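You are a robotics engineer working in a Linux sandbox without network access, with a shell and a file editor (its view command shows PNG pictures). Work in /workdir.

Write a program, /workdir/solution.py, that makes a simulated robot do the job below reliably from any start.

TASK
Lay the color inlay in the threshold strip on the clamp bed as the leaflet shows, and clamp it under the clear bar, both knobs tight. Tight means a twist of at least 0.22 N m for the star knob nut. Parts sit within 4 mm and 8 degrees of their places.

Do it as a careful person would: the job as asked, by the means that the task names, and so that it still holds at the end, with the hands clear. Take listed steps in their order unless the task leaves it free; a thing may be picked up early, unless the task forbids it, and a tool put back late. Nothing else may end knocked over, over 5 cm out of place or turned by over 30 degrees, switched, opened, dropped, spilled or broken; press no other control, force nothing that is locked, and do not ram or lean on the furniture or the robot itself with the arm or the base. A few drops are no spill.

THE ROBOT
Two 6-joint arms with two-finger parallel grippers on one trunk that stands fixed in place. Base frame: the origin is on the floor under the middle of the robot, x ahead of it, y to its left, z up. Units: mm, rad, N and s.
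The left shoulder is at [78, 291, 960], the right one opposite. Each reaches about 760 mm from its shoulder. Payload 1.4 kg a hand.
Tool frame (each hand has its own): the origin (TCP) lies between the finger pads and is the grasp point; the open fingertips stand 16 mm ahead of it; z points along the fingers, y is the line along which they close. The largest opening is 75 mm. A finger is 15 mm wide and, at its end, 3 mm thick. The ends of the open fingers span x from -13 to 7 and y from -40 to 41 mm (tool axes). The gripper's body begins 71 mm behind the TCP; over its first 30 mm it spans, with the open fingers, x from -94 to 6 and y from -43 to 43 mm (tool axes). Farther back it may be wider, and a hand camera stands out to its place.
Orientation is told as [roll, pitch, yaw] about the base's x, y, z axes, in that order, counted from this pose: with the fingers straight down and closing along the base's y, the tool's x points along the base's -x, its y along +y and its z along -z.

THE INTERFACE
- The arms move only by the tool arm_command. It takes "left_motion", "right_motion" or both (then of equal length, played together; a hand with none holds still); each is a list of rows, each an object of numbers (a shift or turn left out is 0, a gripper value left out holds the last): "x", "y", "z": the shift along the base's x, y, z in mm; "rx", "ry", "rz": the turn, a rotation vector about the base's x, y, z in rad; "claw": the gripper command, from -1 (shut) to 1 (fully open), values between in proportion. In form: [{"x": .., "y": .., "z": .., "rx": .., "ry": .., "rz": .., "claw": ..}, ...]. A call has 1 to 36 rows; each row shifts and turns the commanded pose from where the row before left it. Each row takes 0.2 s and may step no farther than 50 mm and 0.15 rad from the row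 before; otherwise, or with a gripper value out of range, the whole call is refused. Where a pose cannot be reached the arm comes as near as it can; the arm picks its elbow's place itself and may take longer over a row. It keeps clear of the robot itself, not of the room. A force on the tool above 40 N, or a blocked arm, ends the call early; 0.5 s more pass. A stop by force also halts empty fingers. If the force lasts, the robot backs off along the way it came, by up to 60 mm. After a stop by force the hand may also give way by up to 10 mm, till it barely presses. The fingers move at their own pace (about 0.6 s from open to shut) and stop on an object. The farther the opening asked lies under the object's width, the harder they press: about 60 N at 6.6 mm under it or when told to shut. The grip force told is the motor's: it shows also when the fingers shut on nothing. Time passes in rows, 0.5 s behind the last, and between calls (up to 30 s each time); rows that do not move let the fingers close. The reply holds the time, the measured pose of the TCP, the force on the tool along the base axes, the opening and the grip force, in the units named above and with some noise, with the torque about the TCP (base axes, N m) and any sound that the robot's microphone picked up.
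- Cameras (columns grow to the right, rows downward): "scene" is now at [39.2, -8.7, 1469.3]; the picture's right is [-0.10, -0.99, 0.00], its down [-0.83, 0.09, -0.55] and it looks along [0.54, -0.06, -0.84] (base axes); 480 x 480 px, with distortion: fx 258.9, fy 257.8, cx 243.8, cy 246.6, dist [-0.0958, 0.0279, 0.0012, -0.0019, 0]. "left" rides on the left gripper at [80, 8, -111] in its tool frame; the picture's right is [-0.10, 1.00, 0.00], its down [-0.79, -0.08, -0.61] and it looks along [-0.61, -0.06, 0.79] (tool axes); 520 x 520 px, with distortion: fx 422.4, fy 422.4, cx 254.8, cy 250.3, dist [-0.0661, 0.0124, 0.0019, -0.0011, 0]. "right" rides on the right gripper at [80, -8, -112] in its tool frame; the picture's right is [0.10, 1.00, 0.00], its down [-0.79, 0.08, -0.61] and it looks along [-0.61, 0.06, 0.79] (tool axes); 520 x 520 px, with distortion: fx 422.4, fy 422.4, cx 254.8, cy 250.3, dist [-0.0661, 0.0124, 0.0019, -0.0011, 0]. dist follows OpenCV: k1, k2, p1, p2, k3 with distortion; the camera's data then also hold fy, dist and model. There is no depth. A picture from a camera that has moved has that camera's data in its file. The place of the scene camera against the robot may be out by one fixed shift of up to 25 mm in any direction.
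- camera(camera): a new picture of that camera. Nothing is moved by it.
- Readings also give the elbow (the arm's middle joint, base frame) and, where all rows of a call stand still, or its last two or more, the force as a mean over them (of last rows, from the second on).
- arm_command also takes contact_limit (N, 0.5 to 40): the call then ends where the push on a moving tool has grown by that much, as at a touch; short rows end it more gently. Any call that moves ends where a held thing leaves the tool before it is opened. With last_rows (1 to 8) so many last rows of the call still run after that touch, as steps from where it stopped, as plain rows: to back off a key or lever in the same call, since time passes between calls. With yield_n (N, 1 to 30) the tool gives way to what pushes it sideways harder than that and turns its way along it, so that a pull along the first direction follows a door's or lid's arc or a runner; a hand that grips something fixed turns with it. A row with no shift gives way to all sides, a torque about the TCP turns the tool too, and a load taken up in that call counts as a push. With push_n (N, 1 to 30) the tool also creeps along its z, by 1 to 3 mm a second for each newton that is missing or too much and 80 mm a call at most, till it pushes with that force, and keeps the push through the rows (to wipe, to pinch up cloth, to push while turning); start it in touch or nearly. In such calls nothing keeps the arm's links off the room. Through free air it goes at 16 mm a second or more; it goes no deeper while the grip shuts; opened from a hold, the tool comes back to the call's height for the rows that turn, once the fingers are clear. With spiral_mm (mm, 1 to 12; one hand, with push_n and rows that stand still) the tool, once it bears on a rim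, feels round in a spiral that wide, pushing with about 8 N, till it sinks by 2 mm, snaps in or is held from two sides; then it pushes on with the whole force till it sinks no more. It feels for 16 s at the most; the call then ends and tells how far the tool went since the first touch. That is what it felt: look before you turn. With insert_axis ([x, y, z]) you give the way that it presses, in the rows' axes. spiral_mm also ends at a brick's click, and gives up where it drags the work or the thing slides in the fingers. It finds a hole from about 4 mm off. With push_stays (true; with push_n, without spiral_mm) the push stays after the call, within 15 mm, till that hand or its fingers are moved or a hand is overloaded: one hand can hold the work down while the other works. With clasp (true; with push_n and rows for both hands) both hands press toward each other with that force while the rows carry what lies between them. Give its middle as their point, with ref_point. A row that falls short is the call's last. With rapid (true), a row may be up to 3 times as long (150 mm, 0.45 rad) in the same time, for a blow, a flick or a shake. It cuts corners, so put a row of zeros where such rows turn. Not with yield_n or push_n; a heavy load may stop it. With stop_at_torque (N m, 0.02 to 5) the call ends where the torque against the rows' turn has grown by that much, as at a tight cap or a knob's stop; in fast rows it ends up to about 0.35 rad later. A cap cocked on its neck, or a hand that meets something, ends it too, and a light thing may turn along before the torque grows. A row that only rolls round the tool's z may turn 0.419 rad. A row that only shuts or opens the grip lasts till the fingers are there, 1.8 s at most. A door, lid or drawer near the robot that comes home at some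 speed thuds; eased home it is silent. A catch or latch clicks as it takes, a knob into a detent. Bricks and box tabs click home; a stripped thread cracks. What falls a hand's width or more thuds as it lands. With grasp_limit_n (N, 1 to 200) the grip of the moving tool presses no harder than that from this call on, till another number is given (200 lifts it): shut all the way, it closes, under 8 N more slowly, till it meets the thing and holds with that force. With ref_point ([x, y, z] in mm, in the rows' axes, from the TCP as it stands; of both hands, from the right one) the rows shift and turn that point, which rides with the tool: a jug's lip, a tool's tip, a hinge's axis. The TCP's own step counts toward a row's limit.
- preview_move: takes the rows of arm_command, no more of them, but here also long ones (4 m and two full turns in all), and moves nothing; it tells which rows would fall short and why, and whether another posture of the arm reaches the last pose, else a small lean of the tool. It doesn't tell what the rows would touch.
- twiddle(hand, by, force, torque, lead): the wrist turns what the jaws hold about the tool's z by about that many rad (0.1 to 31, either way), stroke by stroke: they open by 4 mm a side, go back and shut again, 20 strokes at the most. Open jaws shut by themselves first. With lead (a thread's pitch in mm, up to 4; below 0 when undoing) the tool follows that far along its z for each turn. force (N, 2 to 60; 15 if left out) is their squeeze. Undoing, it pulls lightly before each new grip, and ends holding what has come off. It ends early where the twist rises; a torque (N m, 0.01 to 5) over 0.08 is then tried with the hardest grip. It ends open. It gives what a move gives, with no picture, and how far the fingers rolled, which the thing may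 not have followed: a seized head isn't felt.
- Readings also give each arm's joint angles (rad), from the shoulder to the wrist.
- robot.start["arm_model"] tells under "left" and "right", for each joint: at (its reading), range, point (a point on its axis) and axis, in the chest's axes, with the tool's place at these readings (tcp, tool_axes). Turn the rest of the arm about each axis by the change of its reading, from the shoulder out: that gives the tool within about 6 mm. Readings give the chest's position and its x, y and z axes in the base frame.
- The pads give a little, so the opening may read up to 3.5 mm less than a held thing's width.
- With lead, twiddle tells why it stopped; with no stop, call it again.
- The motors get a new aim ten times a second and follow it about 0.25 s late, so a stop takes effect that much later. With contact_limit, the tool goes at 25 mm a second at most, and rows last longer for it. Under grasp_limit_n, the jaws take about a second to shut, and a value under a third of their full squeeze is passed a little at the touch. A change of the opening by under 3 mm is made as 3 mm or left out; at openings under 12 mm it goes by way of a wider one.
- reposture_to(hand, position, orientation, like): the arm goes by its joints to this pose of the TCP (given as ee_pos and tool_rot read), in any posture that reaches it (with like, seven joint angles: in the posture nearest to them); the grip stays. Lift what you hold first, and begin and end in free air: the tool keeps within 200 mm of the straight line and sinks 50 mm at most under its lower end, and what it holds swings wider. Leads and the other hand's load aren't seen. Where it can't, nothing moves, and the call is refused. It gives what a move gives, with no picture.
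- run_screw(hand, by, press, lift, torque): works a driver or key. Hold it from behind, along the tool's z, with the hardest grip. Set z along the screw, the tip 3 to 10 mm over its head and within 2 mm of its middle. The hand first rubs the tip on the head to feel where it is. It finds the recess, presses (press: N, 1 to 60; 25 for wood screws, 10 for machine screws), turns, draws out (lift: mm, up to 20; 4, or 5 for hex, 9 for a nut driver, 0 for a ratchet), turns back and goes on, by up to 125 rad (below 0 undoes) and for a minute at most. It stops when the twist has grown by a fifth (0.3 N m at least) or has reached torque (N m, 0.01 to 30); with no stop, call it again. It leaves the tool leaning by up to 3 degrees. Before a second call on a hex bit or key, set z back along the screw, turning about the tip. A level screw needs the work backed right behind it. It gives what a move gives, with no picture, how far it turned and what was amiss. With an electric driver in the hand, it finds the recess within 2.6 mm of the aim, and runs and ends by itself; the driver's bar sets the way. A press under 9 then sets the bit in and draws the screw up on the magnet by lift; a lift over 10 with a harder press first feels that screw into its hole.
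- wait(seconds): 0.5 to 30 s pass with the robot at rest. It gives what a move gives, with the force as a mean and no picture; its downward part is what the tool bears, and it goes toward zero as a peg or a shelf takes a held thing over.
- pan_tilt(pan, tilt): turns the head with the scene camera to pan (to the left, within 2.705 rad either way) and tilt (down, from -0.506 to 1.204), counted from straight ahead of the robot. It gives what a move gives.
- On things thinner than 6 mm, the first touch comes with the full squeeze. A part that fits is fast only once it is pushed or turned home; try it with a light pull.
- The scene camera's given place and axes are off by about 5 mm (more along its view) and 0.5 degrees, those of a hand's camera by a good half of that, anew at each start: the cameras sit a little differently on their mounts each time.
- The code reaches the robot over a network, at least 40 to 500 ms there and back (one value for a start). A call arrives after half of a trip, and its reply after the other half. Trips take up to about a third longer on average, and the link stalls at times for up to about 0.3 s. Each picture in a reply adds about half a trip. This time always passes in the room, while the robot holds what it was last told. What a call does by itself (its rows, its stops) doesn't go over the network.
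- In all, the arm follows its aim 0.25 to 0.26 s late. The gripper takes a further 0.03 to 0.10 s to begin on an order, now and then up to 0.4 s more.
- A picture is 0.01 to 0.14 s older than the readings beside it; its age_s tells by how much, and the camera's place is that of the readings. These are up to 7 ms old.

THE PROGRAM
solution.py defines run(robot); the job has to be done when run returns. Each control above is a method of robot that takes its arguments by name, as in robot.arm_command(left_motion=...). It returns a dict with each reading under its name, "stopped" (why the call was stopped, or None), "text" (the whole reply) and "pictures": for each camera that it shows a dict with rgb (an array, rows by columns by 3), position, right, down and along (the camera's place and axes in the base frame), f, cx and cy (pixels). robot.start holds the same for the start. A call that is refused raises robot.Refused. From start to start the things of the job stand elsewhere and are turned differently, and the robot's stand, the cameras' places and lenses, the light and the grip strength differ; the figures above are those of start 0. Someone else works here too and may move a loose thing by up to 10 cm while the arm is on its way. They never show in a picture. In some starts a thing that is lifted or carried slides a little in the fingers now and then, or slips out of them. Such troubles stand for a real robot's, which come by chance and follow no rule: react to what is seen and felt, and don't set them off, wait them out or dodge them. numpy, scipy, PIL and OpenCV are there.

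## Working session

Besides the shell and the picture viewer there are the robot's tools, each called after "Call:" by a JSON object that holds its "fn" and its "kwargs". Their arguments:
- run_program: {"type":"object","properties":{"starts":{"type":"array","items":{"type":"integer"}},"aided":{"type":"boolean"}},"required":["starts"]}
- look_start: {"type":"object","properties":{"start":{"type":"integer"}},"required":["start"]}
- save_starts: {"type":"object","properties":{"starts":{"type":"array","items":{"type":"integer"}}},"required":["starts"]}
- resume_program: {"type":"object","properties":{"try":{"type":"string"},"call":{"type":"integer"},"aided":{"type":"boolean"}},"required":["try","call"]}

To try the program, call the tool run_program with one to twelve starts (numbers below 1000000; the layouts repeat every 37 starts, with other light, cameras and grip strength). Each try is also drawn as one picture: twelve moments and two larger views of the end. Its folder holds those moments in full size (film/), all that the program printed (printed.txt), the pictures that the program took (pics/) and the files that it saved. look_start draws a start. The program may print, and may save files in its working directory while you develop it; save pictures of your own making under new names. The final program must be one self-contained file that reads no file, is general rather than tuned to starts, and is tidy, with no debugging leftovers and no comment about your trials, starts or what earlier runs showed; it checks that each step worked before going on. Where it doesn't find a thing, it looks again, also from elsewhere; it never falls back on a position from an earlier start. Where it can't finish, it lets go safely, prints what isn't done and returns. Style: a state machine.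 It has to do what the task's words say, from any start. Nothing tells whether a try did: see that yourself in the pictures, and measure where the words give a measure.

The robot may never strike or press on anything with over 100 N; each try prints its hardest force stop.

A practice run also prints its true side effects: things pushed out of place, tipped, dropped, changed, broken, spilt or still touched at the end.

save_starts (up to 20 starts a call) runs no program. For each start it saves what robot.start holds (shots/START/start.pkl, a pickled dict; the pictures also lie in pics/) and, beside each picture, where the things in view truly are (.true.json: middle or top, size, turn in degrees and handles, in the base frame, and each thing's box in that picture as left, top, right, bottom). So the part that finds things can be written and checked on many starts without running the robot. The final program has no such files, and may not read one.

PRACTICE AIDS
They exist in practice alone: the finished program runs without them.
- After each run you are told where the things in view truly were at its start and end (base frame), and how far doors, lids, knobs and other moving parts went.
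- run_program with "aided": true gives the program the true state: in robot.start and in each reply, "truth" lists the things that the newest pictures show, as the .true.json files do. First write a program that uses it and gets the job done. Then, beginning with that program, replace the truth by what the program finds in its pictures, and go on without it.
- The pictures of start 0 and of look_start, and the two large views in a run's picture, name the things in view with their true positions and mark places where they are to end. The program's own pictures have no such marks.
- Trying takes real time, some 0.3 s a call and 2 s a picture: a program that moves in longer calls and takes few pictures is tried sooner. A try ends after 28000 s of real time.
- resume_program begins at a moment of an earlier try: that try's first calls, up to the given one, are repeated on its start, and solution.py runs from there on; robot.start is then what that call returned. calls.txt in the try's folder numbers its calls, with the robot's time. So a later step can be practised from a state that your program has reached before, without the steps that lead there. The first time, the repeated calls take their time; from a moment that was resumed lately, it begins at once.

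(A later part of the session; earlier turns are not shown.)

```bash
cd /workdir && cat src/30_view.py src/40_things.py src/50_fit.py
```

```text
# ----------------------------------------------------------------- pictures

TINT = np.array([-0.837, -0.546, 0.0])


def hues(colour):
    """Red and blue against green, and the brightness of green, all as logarithms."""
    logs = np.log(colour + 4)
    return np.stack([logs[..., 0] - logs[..., 1], logs[..., 2] - logs[..., 1], logs[..., 1]], axis=-1)


class View:
    """One picture, with the pose of its camera and the pixels that the hand leaves free."""

    def __init__(self, picture, T=None):
        self.image = picture["rgb"].astype(np.float32)
        self.size = self.image.shape[1::-1]
        self.focal = np.array([picture["f"], picture.get("fy", picture["f"])], float)
        self.centre = np.array([picture["cx"], picture["cy"]], float)
        self.dist = np.array(picture.get("dist", np.zeros(5)), float)
        u, _, vt = np.linalg.svd(np.array([picture["right"], picture["down"], picture["along"]], float).T)
        self.told = pose(picture["position"], u @ vt)
        self.T = self.told if T is None else T
        self.free = np.ones(self.image.shape[:2], np.uint8)
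        self.wood, self.untinted, self.glare = None, 0.0, 255.0

    def tint(self, colours):
        """The green that the clear bar adds to both wood and table; where red is overexposed, it is feigned."""
        return (hues(colours) @ TINT - self.untinted) * (colours[..., 0] < self.glare)

    def pixels(self, local):
        """Pixels of points in the camera's frame; those out of sight land far outside."""
        depth = np.maximum(local[..., 2], 1e-3)
        x, y = np.clip(local[..., 0] / depth, -1.6, 1.6), np.clip(local[..., 1] / depth, -1.6, 1.6)
        k1, k2, p1, p2, k3 = self.dist
        r2 = x * x + y * y
        k = 1 + r2 * (k1 + r2 * (k2 + r2 * k3))
        bent = [x * k + 2 * p1 * x * y + p2 * (r2 + 2 * x * x), y * k + p1 * (r2 + 2 * y * y) + 2 * p2 * x * y]
        return np.stack(bent, axis=-1) * self.focal + self.centre

    def project(self, points):
        return self.pixels(apply(inverse(self.T), points))

    def rays(self, pixels):
        """Sight lines in the camera's frame, scaled to a depth of one."""
        K = np.array([[self.focal[0], 0, self.centre[0]], [0, self.focal[1], self.centre[1]], [0, 0, 1]])
        flat = cv2.undistortPoints(np.array(pixels, float).reshape(-1, 1, 2), K, self.dist).reshape(-1, 2)
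        return np.c_[flat, np.ones(len(flat))]

    def on_level(self, pixels, z):
        d = self.rays(pixels) @ self.T[:3, :3].T
        return self.T[:3, 3] + d * ((z - self.T[2, 3]) / np.minimum(d[:, 2], -1e-3))[:, None]

    def is_free(self, pixels, border=4):
        u, v = np.moveaxis(np.rint(pixels).astype(int), -1, 0)
        inside = (u >= border) & (v >= border) & (u < self.size[0] - border) & (v < self.size[1] - border)
        return inside & (self.free[v * inside, u * inside] > 0)

    def sample(self, pixels, image=None):
        at = np.asarray(pixels, np.float32)
        image = self.image if image is None else image
        return cv2.remap(image, at[..., 0], at[..., 1], cv2.INTER_LINEAR, borderMode=cv2.BORDER_REPLICATE)


def edge_points(solid, eye, creases=False):
    """The outline of a solid as seen from eye: points, tangents, outward directions, crease flags."""
    sight = unit(solid.points - eye)
    a, b = -(solid.face_a * sight).sum(1), -(solid.face_b * sight).sum(1)
    crease = np.minimum(a, b) > 0.15
    keep = ((a > 0) != (b > 0)) | (crease & creases)
    out = unit(np.cross(solid.tangents, sight))
    out *= np.where((out * (solid.face_a + solid.face_b)).sum(1) < 0, -1, 1)[:, None]
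    points = solid.points + solid.fillet * out
    return points[keep], solid.tangents[keep], out[keep], crease[keep]


def find_edges(view, T, points, tangents, out, reach, likeness=None, gap=2.5):
    """Searches across each model edge point for the picture's edge.

    Returns the points that were in sight, the lines found (in the camera's frame, scaled so that
    line . point / depth is a distance in pixels) and the strength of each edge.
    """
    M = inverse(view.T) @ T
    at = view.pixels(apply(M, points))
    along = unit(view.pixels(apply(M, points + 0.2 * tangents)) - at)
    across = along[:, ::-1] * [1, -1]
    across *= np.where((across * (view.pixels(apply(M, points + 0.2 * out)) - at)).sum(1) < 0, -1, 1)[:, None]
    seen = view.is_free(at) & (apply(M, points)[:, 2] > 20)
    if not seen.any():
        return np.zeros((0, 3)), np.zeros((0, 3)), np.zeros(0)
    points, at, along, across = points[seen], at[seen], along[seen], across[seen]
    pad = int(2 * gap)
    steps = np.arange(-int(2 * reach) - pad, int(2 * reach) + pad + 1) / 2
    probes = at[:, None] + steps[:, None] * across[:, None]
    profile = sum(view.sample(probes + k * along[:, None]) for k in (-1.5, -0.5, 0.5, 1.5)) / 4
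    n = len(steps)
    slope = np.linalg.norm(profile[:, pad + 2:n - pad + 2] - profile[:, pad - 2:n - pad - 2], axis=2)
    score = np.minimum(slope, 40 + 0.15 * slope) * view.is_free(probes[:, pad:-pad], 2)
    if likeness is not None:
        score = score * likeness(profile[:, :-2 * pad], profile[:, 2 * pad:])
    score[:, 1:-1] *= (slope[:, 1:-1] >= slope[:, :-2]) & (slope[:, 1:-1] >= slope[:, 2:])
    steps = steps[pad:-pad]
    best = 1 + np.argmax((score * np.exp(-0.5 * (steps / reach) ** 2))[:, 1:-1], axis=1)
    rows = np.arange(len(best))
    before, peak, after = (slope[rows, best + k] for k in (-1, 0, 1))
    fine = np.clip(0.25 * (before - after) / np.minimum(before - 2 * peak + after, -1e-6), -0.25, 0.25)
    found = at + (steps[best] + fine)[:, None] * across
    lines = np.cross(view.rays(found), view.rays(found + along))
    lines *= view.focal[0] / np.linalg.norm(lines[:, :2], axis=1, keepdims=True)
    return points, lines, score[rows, best]


def edge_errors(M, points, lines):
    """Pixel distances of model points from their lines, and the derivatives by nudged(M, x)."""
    arm = points @ M[:3, :3].T
    local = arm + M[:3, 3]
    errors = (lines * local).sum(1) / local[:, 2]
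    slope = (lines - errors[:, None] * UP) / local[:, 2:]
    return errors, np.c_[slope, np.cross(arm, slope)]




# ----------------------------------------------------------------- the things of the job
# The bench frame has the base's axes, and its origin on the board under the middle of the bed.
# Each thing's own frame has its length along x and its origin in the middle of its underside.

BOARD_HEIGHT, TABLE = 752.0, -12.0
BED_TOP, STUD_TOP, STUD_PLACE, STUD_RADIUS = 20.0, 60.3, 152.3, 4.0
STRIP_SIZE, GROOVE_SIZE = (264.0, 56.0, 12.0), (241.4, 30.6, 3.0)
GROOVE_FLOOR = STRIP_SIZE[2] - GROOVE_SIZE[2]
BAR_SIZE = (336.0, 34.0, 12.0)
PIECE_WIDTH, PIECE_HEIGHT, JOINT = 29.6, 12.1, 0.2
KNOB_HEIGHT, HUB_HEIGHT, HUB_RADIUS, LOBE_RADIUS, PITCH = 23.0, 11.3, 9.7, 19.4, 1.25
ACROSS = pose(R=rot_z(-math.pi / 2))
HALF_TURN = pose(R=rot_z(math.pi))

BED = Solid(box(92.5, 340.8, 3.4, BED_TOP - 1.8), 4.0, fillet=1.8)
BOARD = Solid(np.add(box(310.0, 800.0, TABLE, 0.0), (-20, 0, 0)), 6.0)
PINS = [Solid(lathe([(4, BED_TOP), (4, BED_TOP + 4.5), (2, BED_TOP + 7.8)], centre), 1.5)
        for centre in [(0, 136.9), (0, -136.9), *itertools.product((-32.7, 32.7), (-95.2, 95.2))]]
STUDS = [Solid(lathe([(STUD_RADIUS, BED_TOP), (STUD_RADIUS, STUD_TOP - 1.5), (3, STUD_TOP)], (0, y)), 2.0)
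         for y in (STUD_PLACE, -STUD_PLACE)]

# The leaflet's pattern, in the order of laying: for the left half of the groove, each piece's
# middle and the ends of its far and near sides. The right half is the same, turned half round.
PATTERN = [
    ("black", -105, (-15, 15), (-15, 3)),
    ("pink", -84, (-6, 18), (-18, 6)),
    ("green", -60, (-6, 6), (-18, 18)),
    ("brown", -36, (-18, 18), (-6, 6)),
    ("blue", -12, (-6, 18), (-18, 6)),
]

# Hues of level faces against the board's wood, and what is added on a side, over wood or table.
HUES = {
    "wood": (0, 0, -0.1), "shaded wood": (0.04, -0.12, -0.9), "table": (-0.15, 0.23, -0.15),
    "orange": (0.55, -0.4, -0.5), "white": (-0.13, 0.22, 0.3), "black": (-0.11, 0.21, -0.8),
    "pink": (0.1, 0.19, 0.0), "green": (-0.27, -0.12, -0.12), "brown": (0.2, -0.02, -0.45),
    "blue": (-0.36, 0.46, -0.26),
}
SHADES = np.array([(0.15, -0.2, -0.85), (0.02, -0.03, -0.85)])
HUE_WEIGHTS = np.array([1.0, 1.0, 0.3])


Jaw = collections.namedtuple("Jaw", "axis centre half_height shifts skews fit_to_lay")


class Kind:
    """The shape and colour of a loose part, the ways in which it can lie and the ways to grip it."""

    def __init__(self, name, colour, solids, downs, period, jaws, force):
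        self.name, self.colour, self.solids, self.period = name, colour, solids, period
        self.jaws, self.force = jaws, force
        self.corners = np.vstack([solid.corners for solid in solids])
        self.height = self.corners[:, 2].max()
        self.radius = np.linalg.norm(self.corners[:, :2], axis=1).max()
        self.long, self.middle = self.radius > 50, self.height / 2 * UP
        self.rim = np.vstack([self.corners, *(solid.points for solid in solids)])
        self.surface = np.vstack([self.corners[::1 + len(self.corners) // 20], self.rim[len(self.corners)::3]])
        self.edged = solids
        turns = np.cross(downs, -UP) + (1e-9, 0, 0)
        self.rests = rot_exp(unit(turns) * np.arccos(unit(downs) @ -UP)[:, None])
        ups = self.rests[:, 2]
        self.crowns = self.middle + 0.9 * ups * (ups @ (self.corners - self.middle).T).max(axis=1, keepdims=True)

    def likeness(self, colours, wood):
        """From 0 to 1, how well the colours suit some face of this kind."""
        off, misfits = (hues(colours) - wood - HUES[self.colour]) * HUE_WEIGHTS, []
        for shade in SHADES * HUE_WEIGHTS:
            depth = np.clip(off @ shade / (shade @ shade), -0.2, 1.3)
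            misfits.append(((off - depth[..., None] * shade) ** 2).sum(-1))
        return np.exp(-(np.minimum(*misfits) / 0.17 ** 2) ** 2)


class Piece(Kind):
    def __init__(self, colour, middle, far, near):
        half, level = PIECE_WIDTH / 2, PIECE_HEIGHT / 2
        outline = np.array([(far[0], half), (far[1], half), (near[1], -half), (near[0], -half)], float)
        outline[:, 0] += JOINT * np.array([1, -1, -1, 1])
        sides = unit((np.roll(outline, -1, axis=0) - outline) @ [(0, 1, 0), (-1, 0, 0)])
        period = math.pi if far[0] == -near[1] else math.tau
        centre = np.r_[max(far[0], near[0]) + min(far[1], near[1]), 0, 2 * level] / 2
        jaws = [Jaw(sides[0], centre, level, (-2.5, 0, 2.5), (0, 12, -12, 22, -22), True),
                Jaw(unit(sides[1] - sides[3]), centre * (0.5, 1, 1), level, (0,), (0, 12, -12), False),
                Jaw(UP, centre, 12, (0,), (0, 15, -15, 30, -30), False)]
        solid = Solid(prism(outline, 0, PIECE_HEIGHT), 3.0)
        super().__init__(colour + " piece", colour, [solid], [-UP, UP, *sides], period, jaws, 14)
        outward = (GROOVE_SIZE[0] - 240) / 2 + 2 * JOINT * (middle + 120) / 24
        seat = pose((middle - outward, 0, GROOVE_FLOOR))
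        self.seats = [seat, HALF_TURN @ seat]
        self.slant = (far[0] - near[0]) / (2 * half)


class Knob(Kind):
    def __init__(self):
        turns = degrees(-20, 20, 8)
        lobe = (LOBE_RADIUS - 1.9 + 1.9 * np.cos(6 * turns))[:, None] * np.stack([np.cos(turns), np.sin(turns)], axis=1)
        pair = np.array(prism([*lobe, *-lobe], HUB_HEIGHT, KNOB_HEIGHT - 1.1))
        star = [Solid(pair @ rot_z(turn), 4.0, beyond=16.3) for turn in degrees(0, 120, 60)]
        hub = Solid(lathe([(HUB_RADIUS, 0), (HUB_RADIUS, KNOB_HEIGHT)], sides=12), 30.0)
        jaws = [Jaw(rot_z(turn)[:, 0], (HUB_HEIGHT + 2) * UP, 6, (0,), (0, 12, -12), True) for turn in degrees(30, 150, 60)]
        downs = [-UP, UP, (0, 1, 0), (0, 0.88, -0.47)]
        super().__init__("knob", "black", [*star, hub], downs, math.pi / 3, jaws, 20)
        self.edged = star


class Slab(Kind):
    def __init__(self, name, colour, size, skews):
        jaws = [Jaw(np.eye(3)[1], size[2] / 2 * UP, size[2] / 2, np.arange(-120, 121, 20), skews, True)]
        super().__init__(name, colour, [Solid(box(*size[:2], 0, size[2]), 3.0)], [-UP], math.pi, jaws, 60)
        self.size = size


class Strip(Slab):
    def __init__(self):
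        super().__init__("strip", "white", STRIP_SIZE, (0, 8, -8))
        (length, width, height), (long, wide, _) = STRIP_SIZE, GROOVE_SIZE
        rims = [np.add(box(length, (width - wide) / 2, 0, height), (0, k * (width + wide) / 4, 0)) for k in (1, -1)]
        rims += [np.add(box((length - long) / 2, width, 0, height), (k * (length + long) / 4, 0, 0)) for k in (1, -1)]
        self.edged = [self.solids[0], Solid(box(long, wide, GROOVE_FLOOR, height), 3.1).hollowed()]
        self.solids = [Solid(corners, 1e3) for corners in (box(length, width, 0, GROOVE_FLOOR), *rims)]


class Thing:
    """A loose part, with its pose on the bench where that is known; a piece's seat is its pose in the strip."""

    def __init__(self, kind):
        self.kind, self.T, self.last_place, self.laid, self.seat = kind, None, None, False, np.eye(4)

    def forget(self):
        if self.T is not None:
            self.last_place = self.middle
        self.T, self.laid = None, False

    @property
    def middle(self):
        return apply(self.T, self.kind.middle)


PIECES = [Piece(*row) for row in PATTERN]
KNOB, STRIP, BAR = Knob(), Strip(), Slab("bar", None, BAR_SIZE, range(-30, 31, 6))

# One finger, with y counted outward from its pad.
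FINGER_OUTER = np.array([[5.64, 3.22, 13.17], [5.84, 7.55, -11.96], [6.13, 24.87, -53.99]])
FINGER_INNER = np.array([[-7.49, -0.52, 12.38], [-51.3, 2.24, -35.8]])
FINGER_TIP = np.array([[4.22, 0.21, 16.97], [4.92, 2.03, 18.02]])
FINGER_LENGTH = 17.0


def both_fingers(points, opening):
    points = np.asarray(points, float) + (0, opening / 2, 0)
    return points, points * (1, -1, 1)


# ----------------------------------------------------------------- fitting shapes to pictures

Fit = collections.namedtuple("Fit", "T information share count")


def spread(*sigmas):
    return np.diag(np.array(sigmas, float) ** 2)


def in_axes(R, doubt):
    return np.kron(np.eye(2), R) @ doubt @ np.kron(np.eye(2), R.T)


def narrowing(reach):
    return [*np.geomspace(reach, 2, 1 + int(math.log2(reach))), 2]


def fit_edges(views, T, outline, doubt, reaches, centre=None):
    """Moves a shape from pose T until its outline lies on the edges in the pictures.

    outline(view, eye, reach) yields (points, tangents, outward directions, likeness) in the shape's
    frame. doubt is the covariance of the pose about centre. The share of the fit is the part of
    the outline in sight that found its edge.
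    """
    centre, prior = T if centre is None else centre, np.linalg.inv(doubt)
    information, share, count = np.zeros((6, 6)), 0.0, 0
    for reach in reaches:
        matches, expected = [], 0
        for view in views:
            eye = apply(inverse(T), view.T[:3, 3])
            for points, tangents, out, likeness in outline(view, eye, reach):
                points, lines, strength = find_edges(view, T, points, tangents, out, reach, likeness)
                expected += len(points)
                matches.append((view.T, points[strength > 6], lines[strength > 6]))
        if sum(len(points) for _, points, _ in matches) < 6:
            return Fit(T, np.zeros((6, 6)), 0.0, 0)
        for _ in range(4):
            errors, slopes = [], []
            for camera, points, lines in matches:
                e, J = edge_errors(inverse(camera) @ T, points, lines)
                errors.append(e)
                slopes.append(J @ np.kron(np.eye(2), camera[:3, :3].T))
            e, J = np.concatenate(errors), np.vstack(slopes)
            w = 1 / (1 + (e / max(0.6, reach / 3)) ** 2) / max(1.8, reach / 3) ** 2
            information = J.T @ (J * w[:, None])
            T = nudged(T, -np.linalg.solve(information + prior, J.T @ (w * e) + prior @ offset(T, centre)))
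        count = int((abs(e) < 1.2).sum())
        share = count / expected
    return Fit(T, information, share, count)


DIRECTIONS = np.stack([np.cos(degrees(0, 345, 15)), np.sin(degrees(0, 345, 15))])


def extent(points):
    """How far a cloud of picture points reaches in each direction."""
    return (points @ DIRECTIONS).max(axis=-2)


class Blob:
    """A patch of one colour, by its extent on the camera's undistorted picture plane."""

    def __init__(self, view, mask):
        contour = max(cv2.findContours(mask, cv2.RETR_EXTERNAL, cv2.CHAIN_APPROX_NONE)[0], key=len)
        self.view, self.mask, self.area = view, mask, int(mask.sum())
        rim = contour[:, 0].astype(float)
        reach = view.rays(rim)[:, :2] @ DIRECTIONS * view.focal[0]
        self.extent = reach.max(axis=0) + 0.4
        self.whole = view.is_free(rim[reach.argmax(axis=0)] + 3 * DIRECTIONS.T, 1)
        self.middle = np.argwhere(mask).mean(axis=0)[::-1]

    def errors(self, corners, T):
        """By how many pixels the shape at T oversteps the patch; where that is cut off, only falling short counts."""
        local = apply(inverse(self.view.T) @ T, corners)
        over = extent(local[..., :2] / np.maximum(local[..., 2:], 10)) * self.view.focal[0] - self.extent
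        return np.where(self.whole, over, np.minimum(over, 0))

    def fit(self, corners, T, doubt):
        root = np.linalg.cholesky(doubt)

        def residuals(z):
            return np.r_[self.errors(corners, nudged(T, root @ z)) / 1.5, z]

        best = least_squares(residuals, np.zeros(6), loss="soft_l1", max_nfev=25)
        return nudged(T, root @ best.x), best.cost


def blobs(view, mask, smallest):
    mask = cv2.morphologyEx(mask.astype(np.uint8) & view.free, cv2.MORPH_OPEN, np.ones((3, 3), np.uint8))
    count, labels, stats, _ = cv2.connectedComponentsWithStats(mask, connectivity=4)
    found = [Blob(view, (labels == k).astype(np.uint8)) for k in range(1, count) if stats[k, 4] >= smallest]
    return sorted(found, key=lambda blob: -blob.area)


def finger_outline(opening):
    shares = np.linspace(0.15, 0.85, 12)
    edges = [(*FINGER_OUTER[:2], (0, 1, 0), shares), (*FINGER_OUTER[1:], (0, 1, 0), shares),
             (*FINGER_INNER, (0, -1, 0), shares), (*FINGER_TIP, (0, 0, 1), (0.4, 0.6))]
    points = np.vstack([between(a, b, s) for a, b, _, s in edges])
    tangents = np.vstack([np.tile(unit(b - a), (len(s), 1)) for a, b, _, s in edges])
    out = np.vstack([np.tile(o, (len(s), 1)) for _, _, o, s in edges])

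    def darker_inside(inside, outside):
        return np.clip((outside.sum(-1) - inside.sum(-1)) / 150, 0, 1) * (inside.max(-1) < 110)

    parts = [np.vstack(both_fingers(a, w)) for a, w in ((points, opening), (tangents, 0), (out, 0))]
    return lambda view, eye, reach: [(*parts, darker_inside)]


def find_mount(arm, picture):
    """Where the camera sits on the hand, from where it sees the open fingers."""
    view = View(picture, np.eye(4))
    doubt = spread(3, 3, 3, 0.002, 0.002, 0.002)
    fit = fit_edges([view], inverse(arm.told_mount), finger_outline(arm.opening), doubt, (22, 14, 8, 4, 3))
    return inverse(fit.T), fit.share


def hide_fingers(view, arm):
    covered = np.zeros_like(view.free)
    finger = np.vstack([FINGER_TIP, FINGER_OUTER, [(6, 32, -70), (-60, 2, -60)], FINGER_INNER[::-1]])
    for corners in both_fingers(finger, arm.opening):
        cv2.fillPoly(covered, [np.int32(view.pixels(apply(inverse(arm.mount), corners)))], 1)
    covered[372:] = 1
    view.free = 1 - cv2.dilate(covered, np.ones((9, 9), np.uint8))
```

```bash
cd /workdir && cat src/55_find.py
```

```text
# ----------------------------------------------------------------- finding loose parts

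BOARD_LOW, BOARD_HIGH = np.array([-175.0, -400.0]), np.array([135.0, 400.0])
ROOM_LOW, ROOM_HIGH = np.array([-225.0, -540.0]), np.array([245.0, 540.0])
BARE_WOOD = np.array([(x, y, 0) for x in range(-170, 131, 10) for y in range(-395, 396, 10) if abs(x) > 65 or abs(y) > 190])
TURNS = degrees(0, 337.5, 22.5)
SHIFTS = np.array([(u, v) for u in range(-14, 15) for v in range(-14, 15) if (u + v) % 2 == 0 and math.hypot(u, v) < 14.5])
MAP_CELL = 3.0


def off_board(points):
    """How far points lie outside the board's outline, below zero inside."""
    return np.maximum(BOARD_LOW - points[..., :2], points[..., :2] - BOARD_HIGH).max(axis=-1)


def nearest_edge(point):
    """The way out over the edge of the board that is nearest to the point."""
    k = np.argmax(np.r_[BOARD_LOW - point[:2], point[:2] - BOARD_HIGH])
    return np.eye(3)[k % 2] * (1 if k > 1 else -1)


def unrest(kind, T):
    """By how many mm a pose fails to be one of rest on the board, on the table or leaning from one to the other."""
    cloud = apply(T, kind.rim)
    outside, z = off_board(cloud), cloud[..., 2]
    to_board = np.where(z < 0, np.maximum(outside, z), np.hypot(np.maximum(outside, 0), z)).min(axis=-1)
    to_table = z.min(axis=-1) - TABLE
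    level = (T[..., None, 2, :3] * kind.rests[:, 2]).sum(-1).max(axis=-1) > 0.9995
    overhang = np.maximum(off_board(T[..., :3, 3] + T[..., :3, :3] @ kind.middle), 0)
    lying = np.minimum(np.hypot(to_board, overhang), np.hypot(to_table, np.minimum(to_board, 0)))
    return np.where(level, lying, np.hypot(to_board, to_table))


def lyings(kind, point, rests, yaws, tips):
    """Poses in which the kind might rest with its middle over the point."""
    outside = off_board(point)
    near = kind.radius + 12
    ways = [(0, 0.0)] * int(outside < near) + [(0, TABLE)] * int(outside > -near)
    ways += [(tip, TABLE) for tip in tips if abs(outside) < near]
    rest, yaw, way = grid(rests, yaws, range(len(ways)))
    tip, level = np.array(ways)[way].T
    R = rot_exp(np.outer(tip, np.cross(UP, nearest_edge(point)))) @ rot_z(yaw) @ kind.rests[rest]
    p = point - R @ kind.middle
    p[:, 2] = level - (R[:, 2] @ kind.corners.T).min(axis=1)
    return pose(p, R), rest


class Patch:
    """Part of a picture at about a pixel a mm, with a map of the edges that face each way."""

    HALF = 50

    def __init__(self, view, kind, pixel):
        self.view, self.kind, self.pixel = view, kind, pixel
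        self.ray = unit(view.T[:3, :3] @ view.rays([pixel])[0])
        self.scale = view.focal[0] / np.linalg.norm(view.on_level([pixel], 6)[0] - view.T[:3, 3])
        steps = np.arange(-self.HALF, self.HALF + 1.0)
        at = pixel + self.scale * np.stack(np.meshgrid(steps, steps), axis=-1)
        colours = view.sample(at, cv2.GaussianBlur(view.image, (0, 0), 0.6 * self.scale))
        self.free = view.is_free(at)
        self.like = kind.likeness(colours, view.wood).astype(np.float32)
        down, right = np.gradient(hues(colours) * (2, 2, 1), axis=(0, 1))
        self.maps = []
        for c, s in zip(np.cos(TURNS), np.sin(TURNS)):
            across, along = (np.linalg.norm(a * right + b * down, axis=-1) for a, b in ((c, s), (-s, c)))
            inside = np.roll(self.like, (round(2.6 * s), round(2.6 * c)), axis=(0, 1))
            edge = across - 0.7 * along
            edge = np.clip(1.35 * edge / np.maximum(cv2.dilate(edge, np.ones((3, 3))), 0.13), 0, 1)
            self.maps.append(np.where(self.free, edge * inside, 0.45))
        self.maps = np.array(self.maps, np.float32)

    def aimed(self, T, rest, shifts):
        """The poses slid level so that their crowns show at the shifts from the patch's centre."""
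        crown = apply(T, self.kind.crowns[rest][:, None])[:, 0]
        return shifted(T, self.view.on_level(self.pixel + self.scale * shifts, crown[:, 2]) - crown)

    def scores(self, T, shifts):
        """For each pose and shift: the worth of the outline that is found, and its share of the whole."""
        points, tangents, a, b, lengths = (np.vstack([getattr(solid, name) for solid in self.kind.edged])
                                           for name in ("points", "tangents", "face_a", "face_b", "lengths"))
        sight, up = -self.ray @ T[:, :3, :3], T[:, 2, :3]
        seen_a, seen_b = sight @ a.T > 0.1, sight @ b.T > 0.1
        at, ahead, out = ((self.view.project(apply(T, p)) - self.pixel) / self.scale
                          for p in (points, points + tangents, points + a + b))
        along = ahead - at
        weight = (seen_a | seen_b) * np.linalg.norm(along, axis=-1) * lengths[:, 0] / 4
        weight *= np.where(np.minimum(up @ a.T, up @ b.T) < -0.7, 0.4, 1)
        weight *= np.where(seen_a & seen_b, np.clip(abs(up @ (a - b).T), 0.3, 1) ** 2, 1)
        if self.kind is KNOB:
            hub_end = (self.view.project(T[:, None, :3, 3]) - self.pixel) / self.scale
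            weight *= (np.linalg.norm(at - hub_end, axis=-1) > HUB_RADIUS + 5) | (sight[:, 2:] > 0)
        across = along[..., ::-1] * (1, -1)
        across *= np.sign((across * (out - at)).sum(-1, keepdims=True))
        turn = np.rint(np.arctan2(across[..., 1], across[..., 0]) / TURNS[1]).astype(int) % len(TURNS)
        size, room = 2 * self.HALF + 1, self.HALF - abs(shifts).max()
        u, v = np.moveaxis(np.clip(np.rint(at), -room, room).astype(int) + self.HALF, -1, 0)
        cells = ((turn * size + v) * size + u)[..., None] + shifts @ (1, size)
        found = (weight[:, None].astype(np.float32) @ self.maps.ravel()[cells])[:, 0]
        whole = weight.sum(axis=1, keepdims=True)
        return found - 0.45 * whole, found / (whole + 1e-6)


def thing_outline(kind, T=None, covers=()):
    """The outline for fit_edges of a loose part, less what the covers hide of it near pose T."""

    def outline(view, eye, reach):
        def alike(inside, outside):
            return kind.likeness(inside, view.wood)

        def tinted(inside, outside):
            return logistic(60 * (view.tint(inside) - view.tint(outside) - 0.03))

        for solid in kind.edged:
            points, tangents, out, _ = edge_points(solid, eye, creases=kind not in (BAR, KNOB) and reach < 5)
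            keep = unhidden(points, eye, [(s, np.eye(4)) for s in kind.solids if s is not solid], 0.0, 1.0)
            keep &= unhidden(points, eye, [(s, inverse(T) @ place) for s, place in covers], 1.5, 3.5)
            yield points[keep], tangents[keep], out[keep], alike if kind.colour else tinted

    return outline


def best_fit(views, kind, starts, doubt, covers, reach):
    """Fits a thing from each starting pose, searching near and far, and keeps the fit that finds most of its outline."""
    fits = [fit_edges(views, T, thing_outline(kind, T, covers), doubt, reaches)
            for T in starts for reaches in ((3, 2, 2), narrowing(reach))]
    return max(fits, key=lambda fit: fit.count * fit.share)


def unhidden(points, eye, covers, margin, lift):
    """Which points eye can see past the covers, once they are lifted a little toward it."""
    keep = np.ones(len(points), bool)
    lifted = points + lift * unit(eye - points)
    for solid, T in covers:
        back = inverse(T)
        keep &= ~solid.hides(apply(back, eye), apply(back, lifted), margin)
    return keep


def resting_doubt(kind, T, reach=3.0):
    """How far off a resting pose may be: little in height and tilt unless it leans."""
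    tips = np.full(2, 0.003)
    if (kind.rests[:, 2] @ T[2, :3]).max() < 0.9995:
        tips = 0.5 / kind.radius + 0.025 * abs(np.cross(UP, nearest_edge(T[:3, 3]))[:2])
    return spread(reach, reach, 0.3 + 10 * tips.max(), *tips, reach / kind.radius)


def match(view, kind, pixel):
    """The best resting pose of a small part near a pixel: its worth, the share of its outline found, the pose."""
    patch, point = Patch(view, kind, pixel), view.on_level([pixel], 6)[0]
    best = (-math.inf, 0.0, None)
    for rests, yaws in (([0], np.arange(0, kind.period, 0.1)), (range(1, len(kind.rests)), degrees(0, 352.5, 7.5))):
        T, rest = lyings(kind, point, rests, yaws, degrees(14, 46, 4))
        T = patch.aimed(T, rest, np.zeros((len(T), 2)))
        misses = unrest(kind, T)
        likely = misses < max(4.5, misses.min() + 1)
        T, rest = T[likely], rest[likely]
        worth = patch.scores(T, SHIFTS)[0]
        T = patch.aimed(T, rest, SHIFTS[worth.argmax(axis=1)])
        worth = worth.max(axis=1) - np.maximum(unrest(kind, T) - 0.5, 0)
        for _ in range(4):
            k = worth.argmax()
            worth[(T[:, :3, :3] * T[k, :3, :3]).sum(axis=(1, 2)) > 2.9] -= 1.0
            worth[k] = -math.inf
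            fitted = fit_edges([view], T[k], thing_outline(kind), resting_doubt(kind, T[k]), (3, 2, 2)).T
            value, share = (float(a[0, 0]) for a in patch.scores(fitted[None], np.zeros((1, 2), int)))
            value -= max(unrest(kind, fitted) - 0.5, 0) + 1.5 * (rest[k] > 0)
            if kind is KNOB and abs(fitted[2, 2]) > 0.7:
                end = view.project(apply(fitted, lathe([(6, KNOB_HEIGHT * (fitted[2, 2] > 0))])))
                value -= 6 * abs(kind.likeness(view.sample(end[None]), view.wood).mean() - (fitted[2, 2] > 0))
            best = max(best, (value, share, fitted), key=lambda found: found[0])
        if best[1] > 0.8 and off_board(point) < -10:
            break
    return best


class Relief:
    """The heights of the bed, of what is laid on it and of the board round it, on a grid of millimetres."""

    LOW, SIZE = np.array([-130, -250]), (260, 500)

    def __init__(self, bodies):
        self.heights = np.zeros(self.SIZE, np.float32)
        for corners in sorted((apply(T, solid.corners) + solid.fillet * UP for solid, T in bodies), key=lambda c: c[:, 2].max()):
            outline = cv2.convexHull(np.int32(16 * (corners[:, :2] - self.LOW)[:, ::-1]))
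            cv2.fillConvexPoly(self.heights, outline, float(corners[:, 2].max()), shift=4)
        self.heights = cv2.erode(self.heights, np.ones((3, 3)))

    def above(self, points):
        cells = np.clip(np.rint(points[..., :2] - self.LOW).astype(int), 0, np.subtract(self.SIZE, 1))
        return points[..., 2] - self.heights[cells[..., 0], cells[..., 1]]

    def landed(self, points, T, eye):
        """The poses moved along the sight from the eye, to where the points first touch."""
        sight = unit(T[:, :3, 3] - eye)
        T = shifted(T, sight * (75 - T[:, 2:3, 3]) / sight[:, 2:])
        cloud, way = apply(T, points), np.zeros((len(T), 1))
        for _ in range(40):
            way += np.clip(self.above(cloud + (way * sight)[:, None]).min(axis=1, keepdims=True), -0.5, 2.5)
        return shifted(T, way * sight)


def match_perched(view, kind, pixel, relief, covers):
    """Like match, for a small part that lies on the bed or leans on it."""
    patch, eye, fits = Patch(view, kind, pixel), view.T[:3, 3], []
    tips = np.radians([(0, 0, 0), *(tip * np.array(axis) for tip in (-40, -25, -10, 10, 25, 40) for axis in ((1, 0, 0), (0, 1, 0)))])
    for rests in ([0], range(1, len(kind.rests))):
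        rest, yaw, tip = grid(rests, degrees(0, 352.5, 7.5), range(len(tips)))
        T = pose(30 * UP, rot_exp(tips[tip]) @ rot_z(yaw) @ kind.rests[rest])
        T = relief.landed(kind.surface, patch.aimed(T, rest, np.zeros((len(T), 2))), eye)
        worth = patch.scores(T, SHIFTS)[0]
        T = relief.landed(kind.surface, patch.aimed(T, rest, SHIFTS[worth.argmax(axis=1)]), eye)
        for k in np.argsort(-worth.max(axis=1))[:8]:
            fitted = T[k]
            for _ in range(2):
                fitted = fit_edges([view], fitted, thing_outline(kind, fitted, covers), spread(3, 3, 0.5, 0.04, 0.04, 0.1), (3, 2, 2)).T
                fitted = relief.landed(kind.rim, fitted[None], eye)[0]
            value, share = (float(a[0, 0]) for a in patch.scores(fitted[None], np.zeros((1, 2), int)))
            fits.append((value - 1.5 * (rest[k] > 0) - 0.1 * fitted[2, :] @ (*kind.middle, 1) + 3, share, fitted))
    return max(fits, key=lambda found: found[0])


def seeds(view):
    """Even patches of the parts' colours, of about a part's size: pairs of colour and middle pixel."""
    smooth = hues(cv2.GaussianBlur(view.image, (0, 0), 1.0)) - view.wood
    names = list(HUES)
    label = np.argmin([(((smooth - HUES[name]) * HUE_WEIGHTS) ** 2).sum(-1) for name in names], axis=0)
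    even = np.linalg.norm(np.gradient(smooth[..., 2]), axis=0) < 0.06
    masks = [(piece.colour, (label == names.index(piece.colour)) & even) for piece in PIECES]
    dark = (label == names.index("black")).astype(np.uint8) & view.free
    hollows = np.zeros_like(dark)
    for contour in cv2.findContours(cv2.morphologyEx(dark, cv2.MORPH_OPEN, np.ones((2, 2), np.uint8)),
                                    cv2.RETR_EXTERNAL, cv2.CHAIN_APPROX_SIMPLE)[0]:
        if len(contour) > 8 and np.ptp(contour, axis=0).max() < 150:
            cv2.fillConvexPoly(hollows, cv2.convexHull(contour), 1)
    found = []
    for colour, mask in masks + [("black", hollows > dark)]:
        mask = cv2.morphologyEx(mask.astype(np.uint8) & view.free, cv2.MORPH_OPEN, np.ones((4, 4), np.uint8))
        _, _, stats, middles = cv2.connectedComponentsWithStats(mask, connectivity=4)
        for (_, _, width, height, area), pixel in zip(stats[1:], middles[1:]):
            point = view.on_level([pixel], 6)[0]
            size = np.linalg.norm(point - view.T[:3, 3]) / view.focal[0]
            inside = np.all(point[:2] > ROOM_LOW) and np.all(point[:2] < ROOM_HIGH)
            if inside and size < 1.25 and area * size ** 2 > 70 and max(width, height) * size < 70:
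                found.append((-area, colour, pixel))
    return [(colour, pixel) for _, colour, pixel in sorted(found, key=lambda seed: seed[0])]


def slab_map(views, kind):
    """A map of the bench from above: above zero where the long part's colour shows, below where it does not."""
    xs, ys = (np.arange(low, high, MAP_CELL) for low, high in zip(ROOM_LOW, ROOM_HIGH))
    cells = np.stack(np.meshgrid(xs, ys, 6.0, indexing="ij"), axis=-1)[:, :, 0]
    votes, weights = 0, 1e-3
    for view in views:
        pixels = view.project(cells)
        colours = view.sample(pixels, cv2.blur(view.image, (3, 3)))
        if kind is BAR:
            shows = abs(view.tint(colours) - 0.135) < 0.09
        else:
            hue = hues(colours) - view.wood
            shows = (np.linalg.norm((hue - HUES["white"])[..., :2], axis=-1) < 0.15) & (hue[..., 2] > 0.06)
            shows &= cells[..., 0] < BOARD_HIGH[0] + 60
        weight = view.is_free(pixels) * (400 / np.linalg.norm(cells - view.T[:3, 3], axis=-1)) ** 4
        votes, weights = votes + weight * (2.0 * shows - 1), weights + weight
    return (votes / weights).astype(np.float32)


def match_slab(views, kind, covers):
    """The resting pose of a long part that shows whole in the pictures taken together, or None."""
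    chart, best = slab_map(views, kind), (0.0, None, None)
    sizes = [np.rint(np.add(kind.size[1::-1], rim) / MAP_CELL / 2).astype(int) * 2 + 1 for rim in (-8, 2, 20)]
    for yaw in degrees(0, 177.5, 2.5):
        kernels = [np.zeros((129, 129), np.float32) for _ in sizes]
        for kernel, size in zip(kernels, sizes):
            corners = cv2.boxPoints(((64, 64), tuple(map(float, size - 1)), -math.degrees(yaw)))
            cv2.fillConvexPoly(kernel, np.int32(16 * corners), 1.0, shift=4)
        ring = kernels[2] - kernels[1]
        score = cv2.filter2D(chart, -1, kernels[0] / kernels[0].sum() - ring / ring.sum(), borderType=cv2.BORDER_CONSTANT)
        if score.max() > best[0]:
            best = (score.max(), yaw, ROOM_LOW + MAP_CELL * np.array(np.unravel_index(score.argmax(), score.shape)))
    log("slab", kind.name, best[0], best[1], best[2])  #dbg
    if best[0] < 0.9:
        return None
    return refit_slab(views, kind, pose([*best[2], 0], rot_z(best[1])), covers, 12, 0.4)


def refit_slab(views, kind, T, covers, reach, least_share):
    """Fits a long part near T in each way that it may rest there; None if it does not show there."""
    best = (least_share, None)
    for way in range(3):
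        fitted = T
        for reaches in (narrowing(reach), (3, 2, 2)):
            poses = lyings(kind, apply(fitted, kind.middle), [0], [heading(fitted)], degrees(3, 45, 0.5))[0]
            poses = poses[np.where(poses[:, 2, 2] < 0.9995, 2, poses[:, 2, 3] < -1) == way]
            if len(poses) == 0 or unrest(kind, poses).min() > 7:
                break
            fitted = poses[unrest(kind, poses).argmin()]
            fit = fit_edges(views, fitted, thing_outline(kind, fitted, covers), resting_doubt(kind, fitted, 6), reaches)
            fitted = fit.T
        else:
            log("  way", way, fit.share, fit.count, float(unrest(kind, fitted)), fitted[:3, 3], np.degrees(tilt(fitted)))  #dbg
            if fit.count > 30:
                best = max(best, (fit.share - 0.03 * unrest(kind, fitted), fitted), key=lambda found: found[0])
    if best[0] < 0.8 and clearance(T, kind.surface, [(BED_SIDES, np.eye(4))]) < 30:
        doubt = in_axes(T[:3, :3], spread(10, 6, 0.7, 0.1, 0.004, 0.03))
        fit = best_fit(views, kind, [T, *propped(kind, T, views[-1])], doubt, covers, reach)
        log("  propped", fit.share, fit.count, fit.T[:3, 3], np.degrees(tilt(fit.T)))  #dbg
        if fit.count > 30:
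            best = max(best, (fit.share - 0.15, fit.T), key=lambda found: found[0])
    return best[1]


def propped(kind, T, view):
    """Poses of a long part that show much like T, with an end or a side up on the bed or on the inlay."""
    pixels = view.project(apply(T, kind.middle + np.outer((1, -1), (kind.size[0] / 2, 0, 0))))
    ways = [(levels, 0) for levels in itertools.product((0, BED_TOP, 2 * BED_TOP), repeat=2) if any(levels)]
    for levels, roll in ways + [((BED_TOP / 2.3,) * 2, roll) for roll in (0.65, -0.65)]:
        a, b = view.on_level(pixels, np.add(levels, kind.middle[2]))
        x, y, z = unit(a - b)
        yield pose((a + b) / 2, rot_z(math.atan2(y, x)) @ rot_y(-math.asin(z)) @ rot_x(roll)) @ pose(-kind.middle)
```

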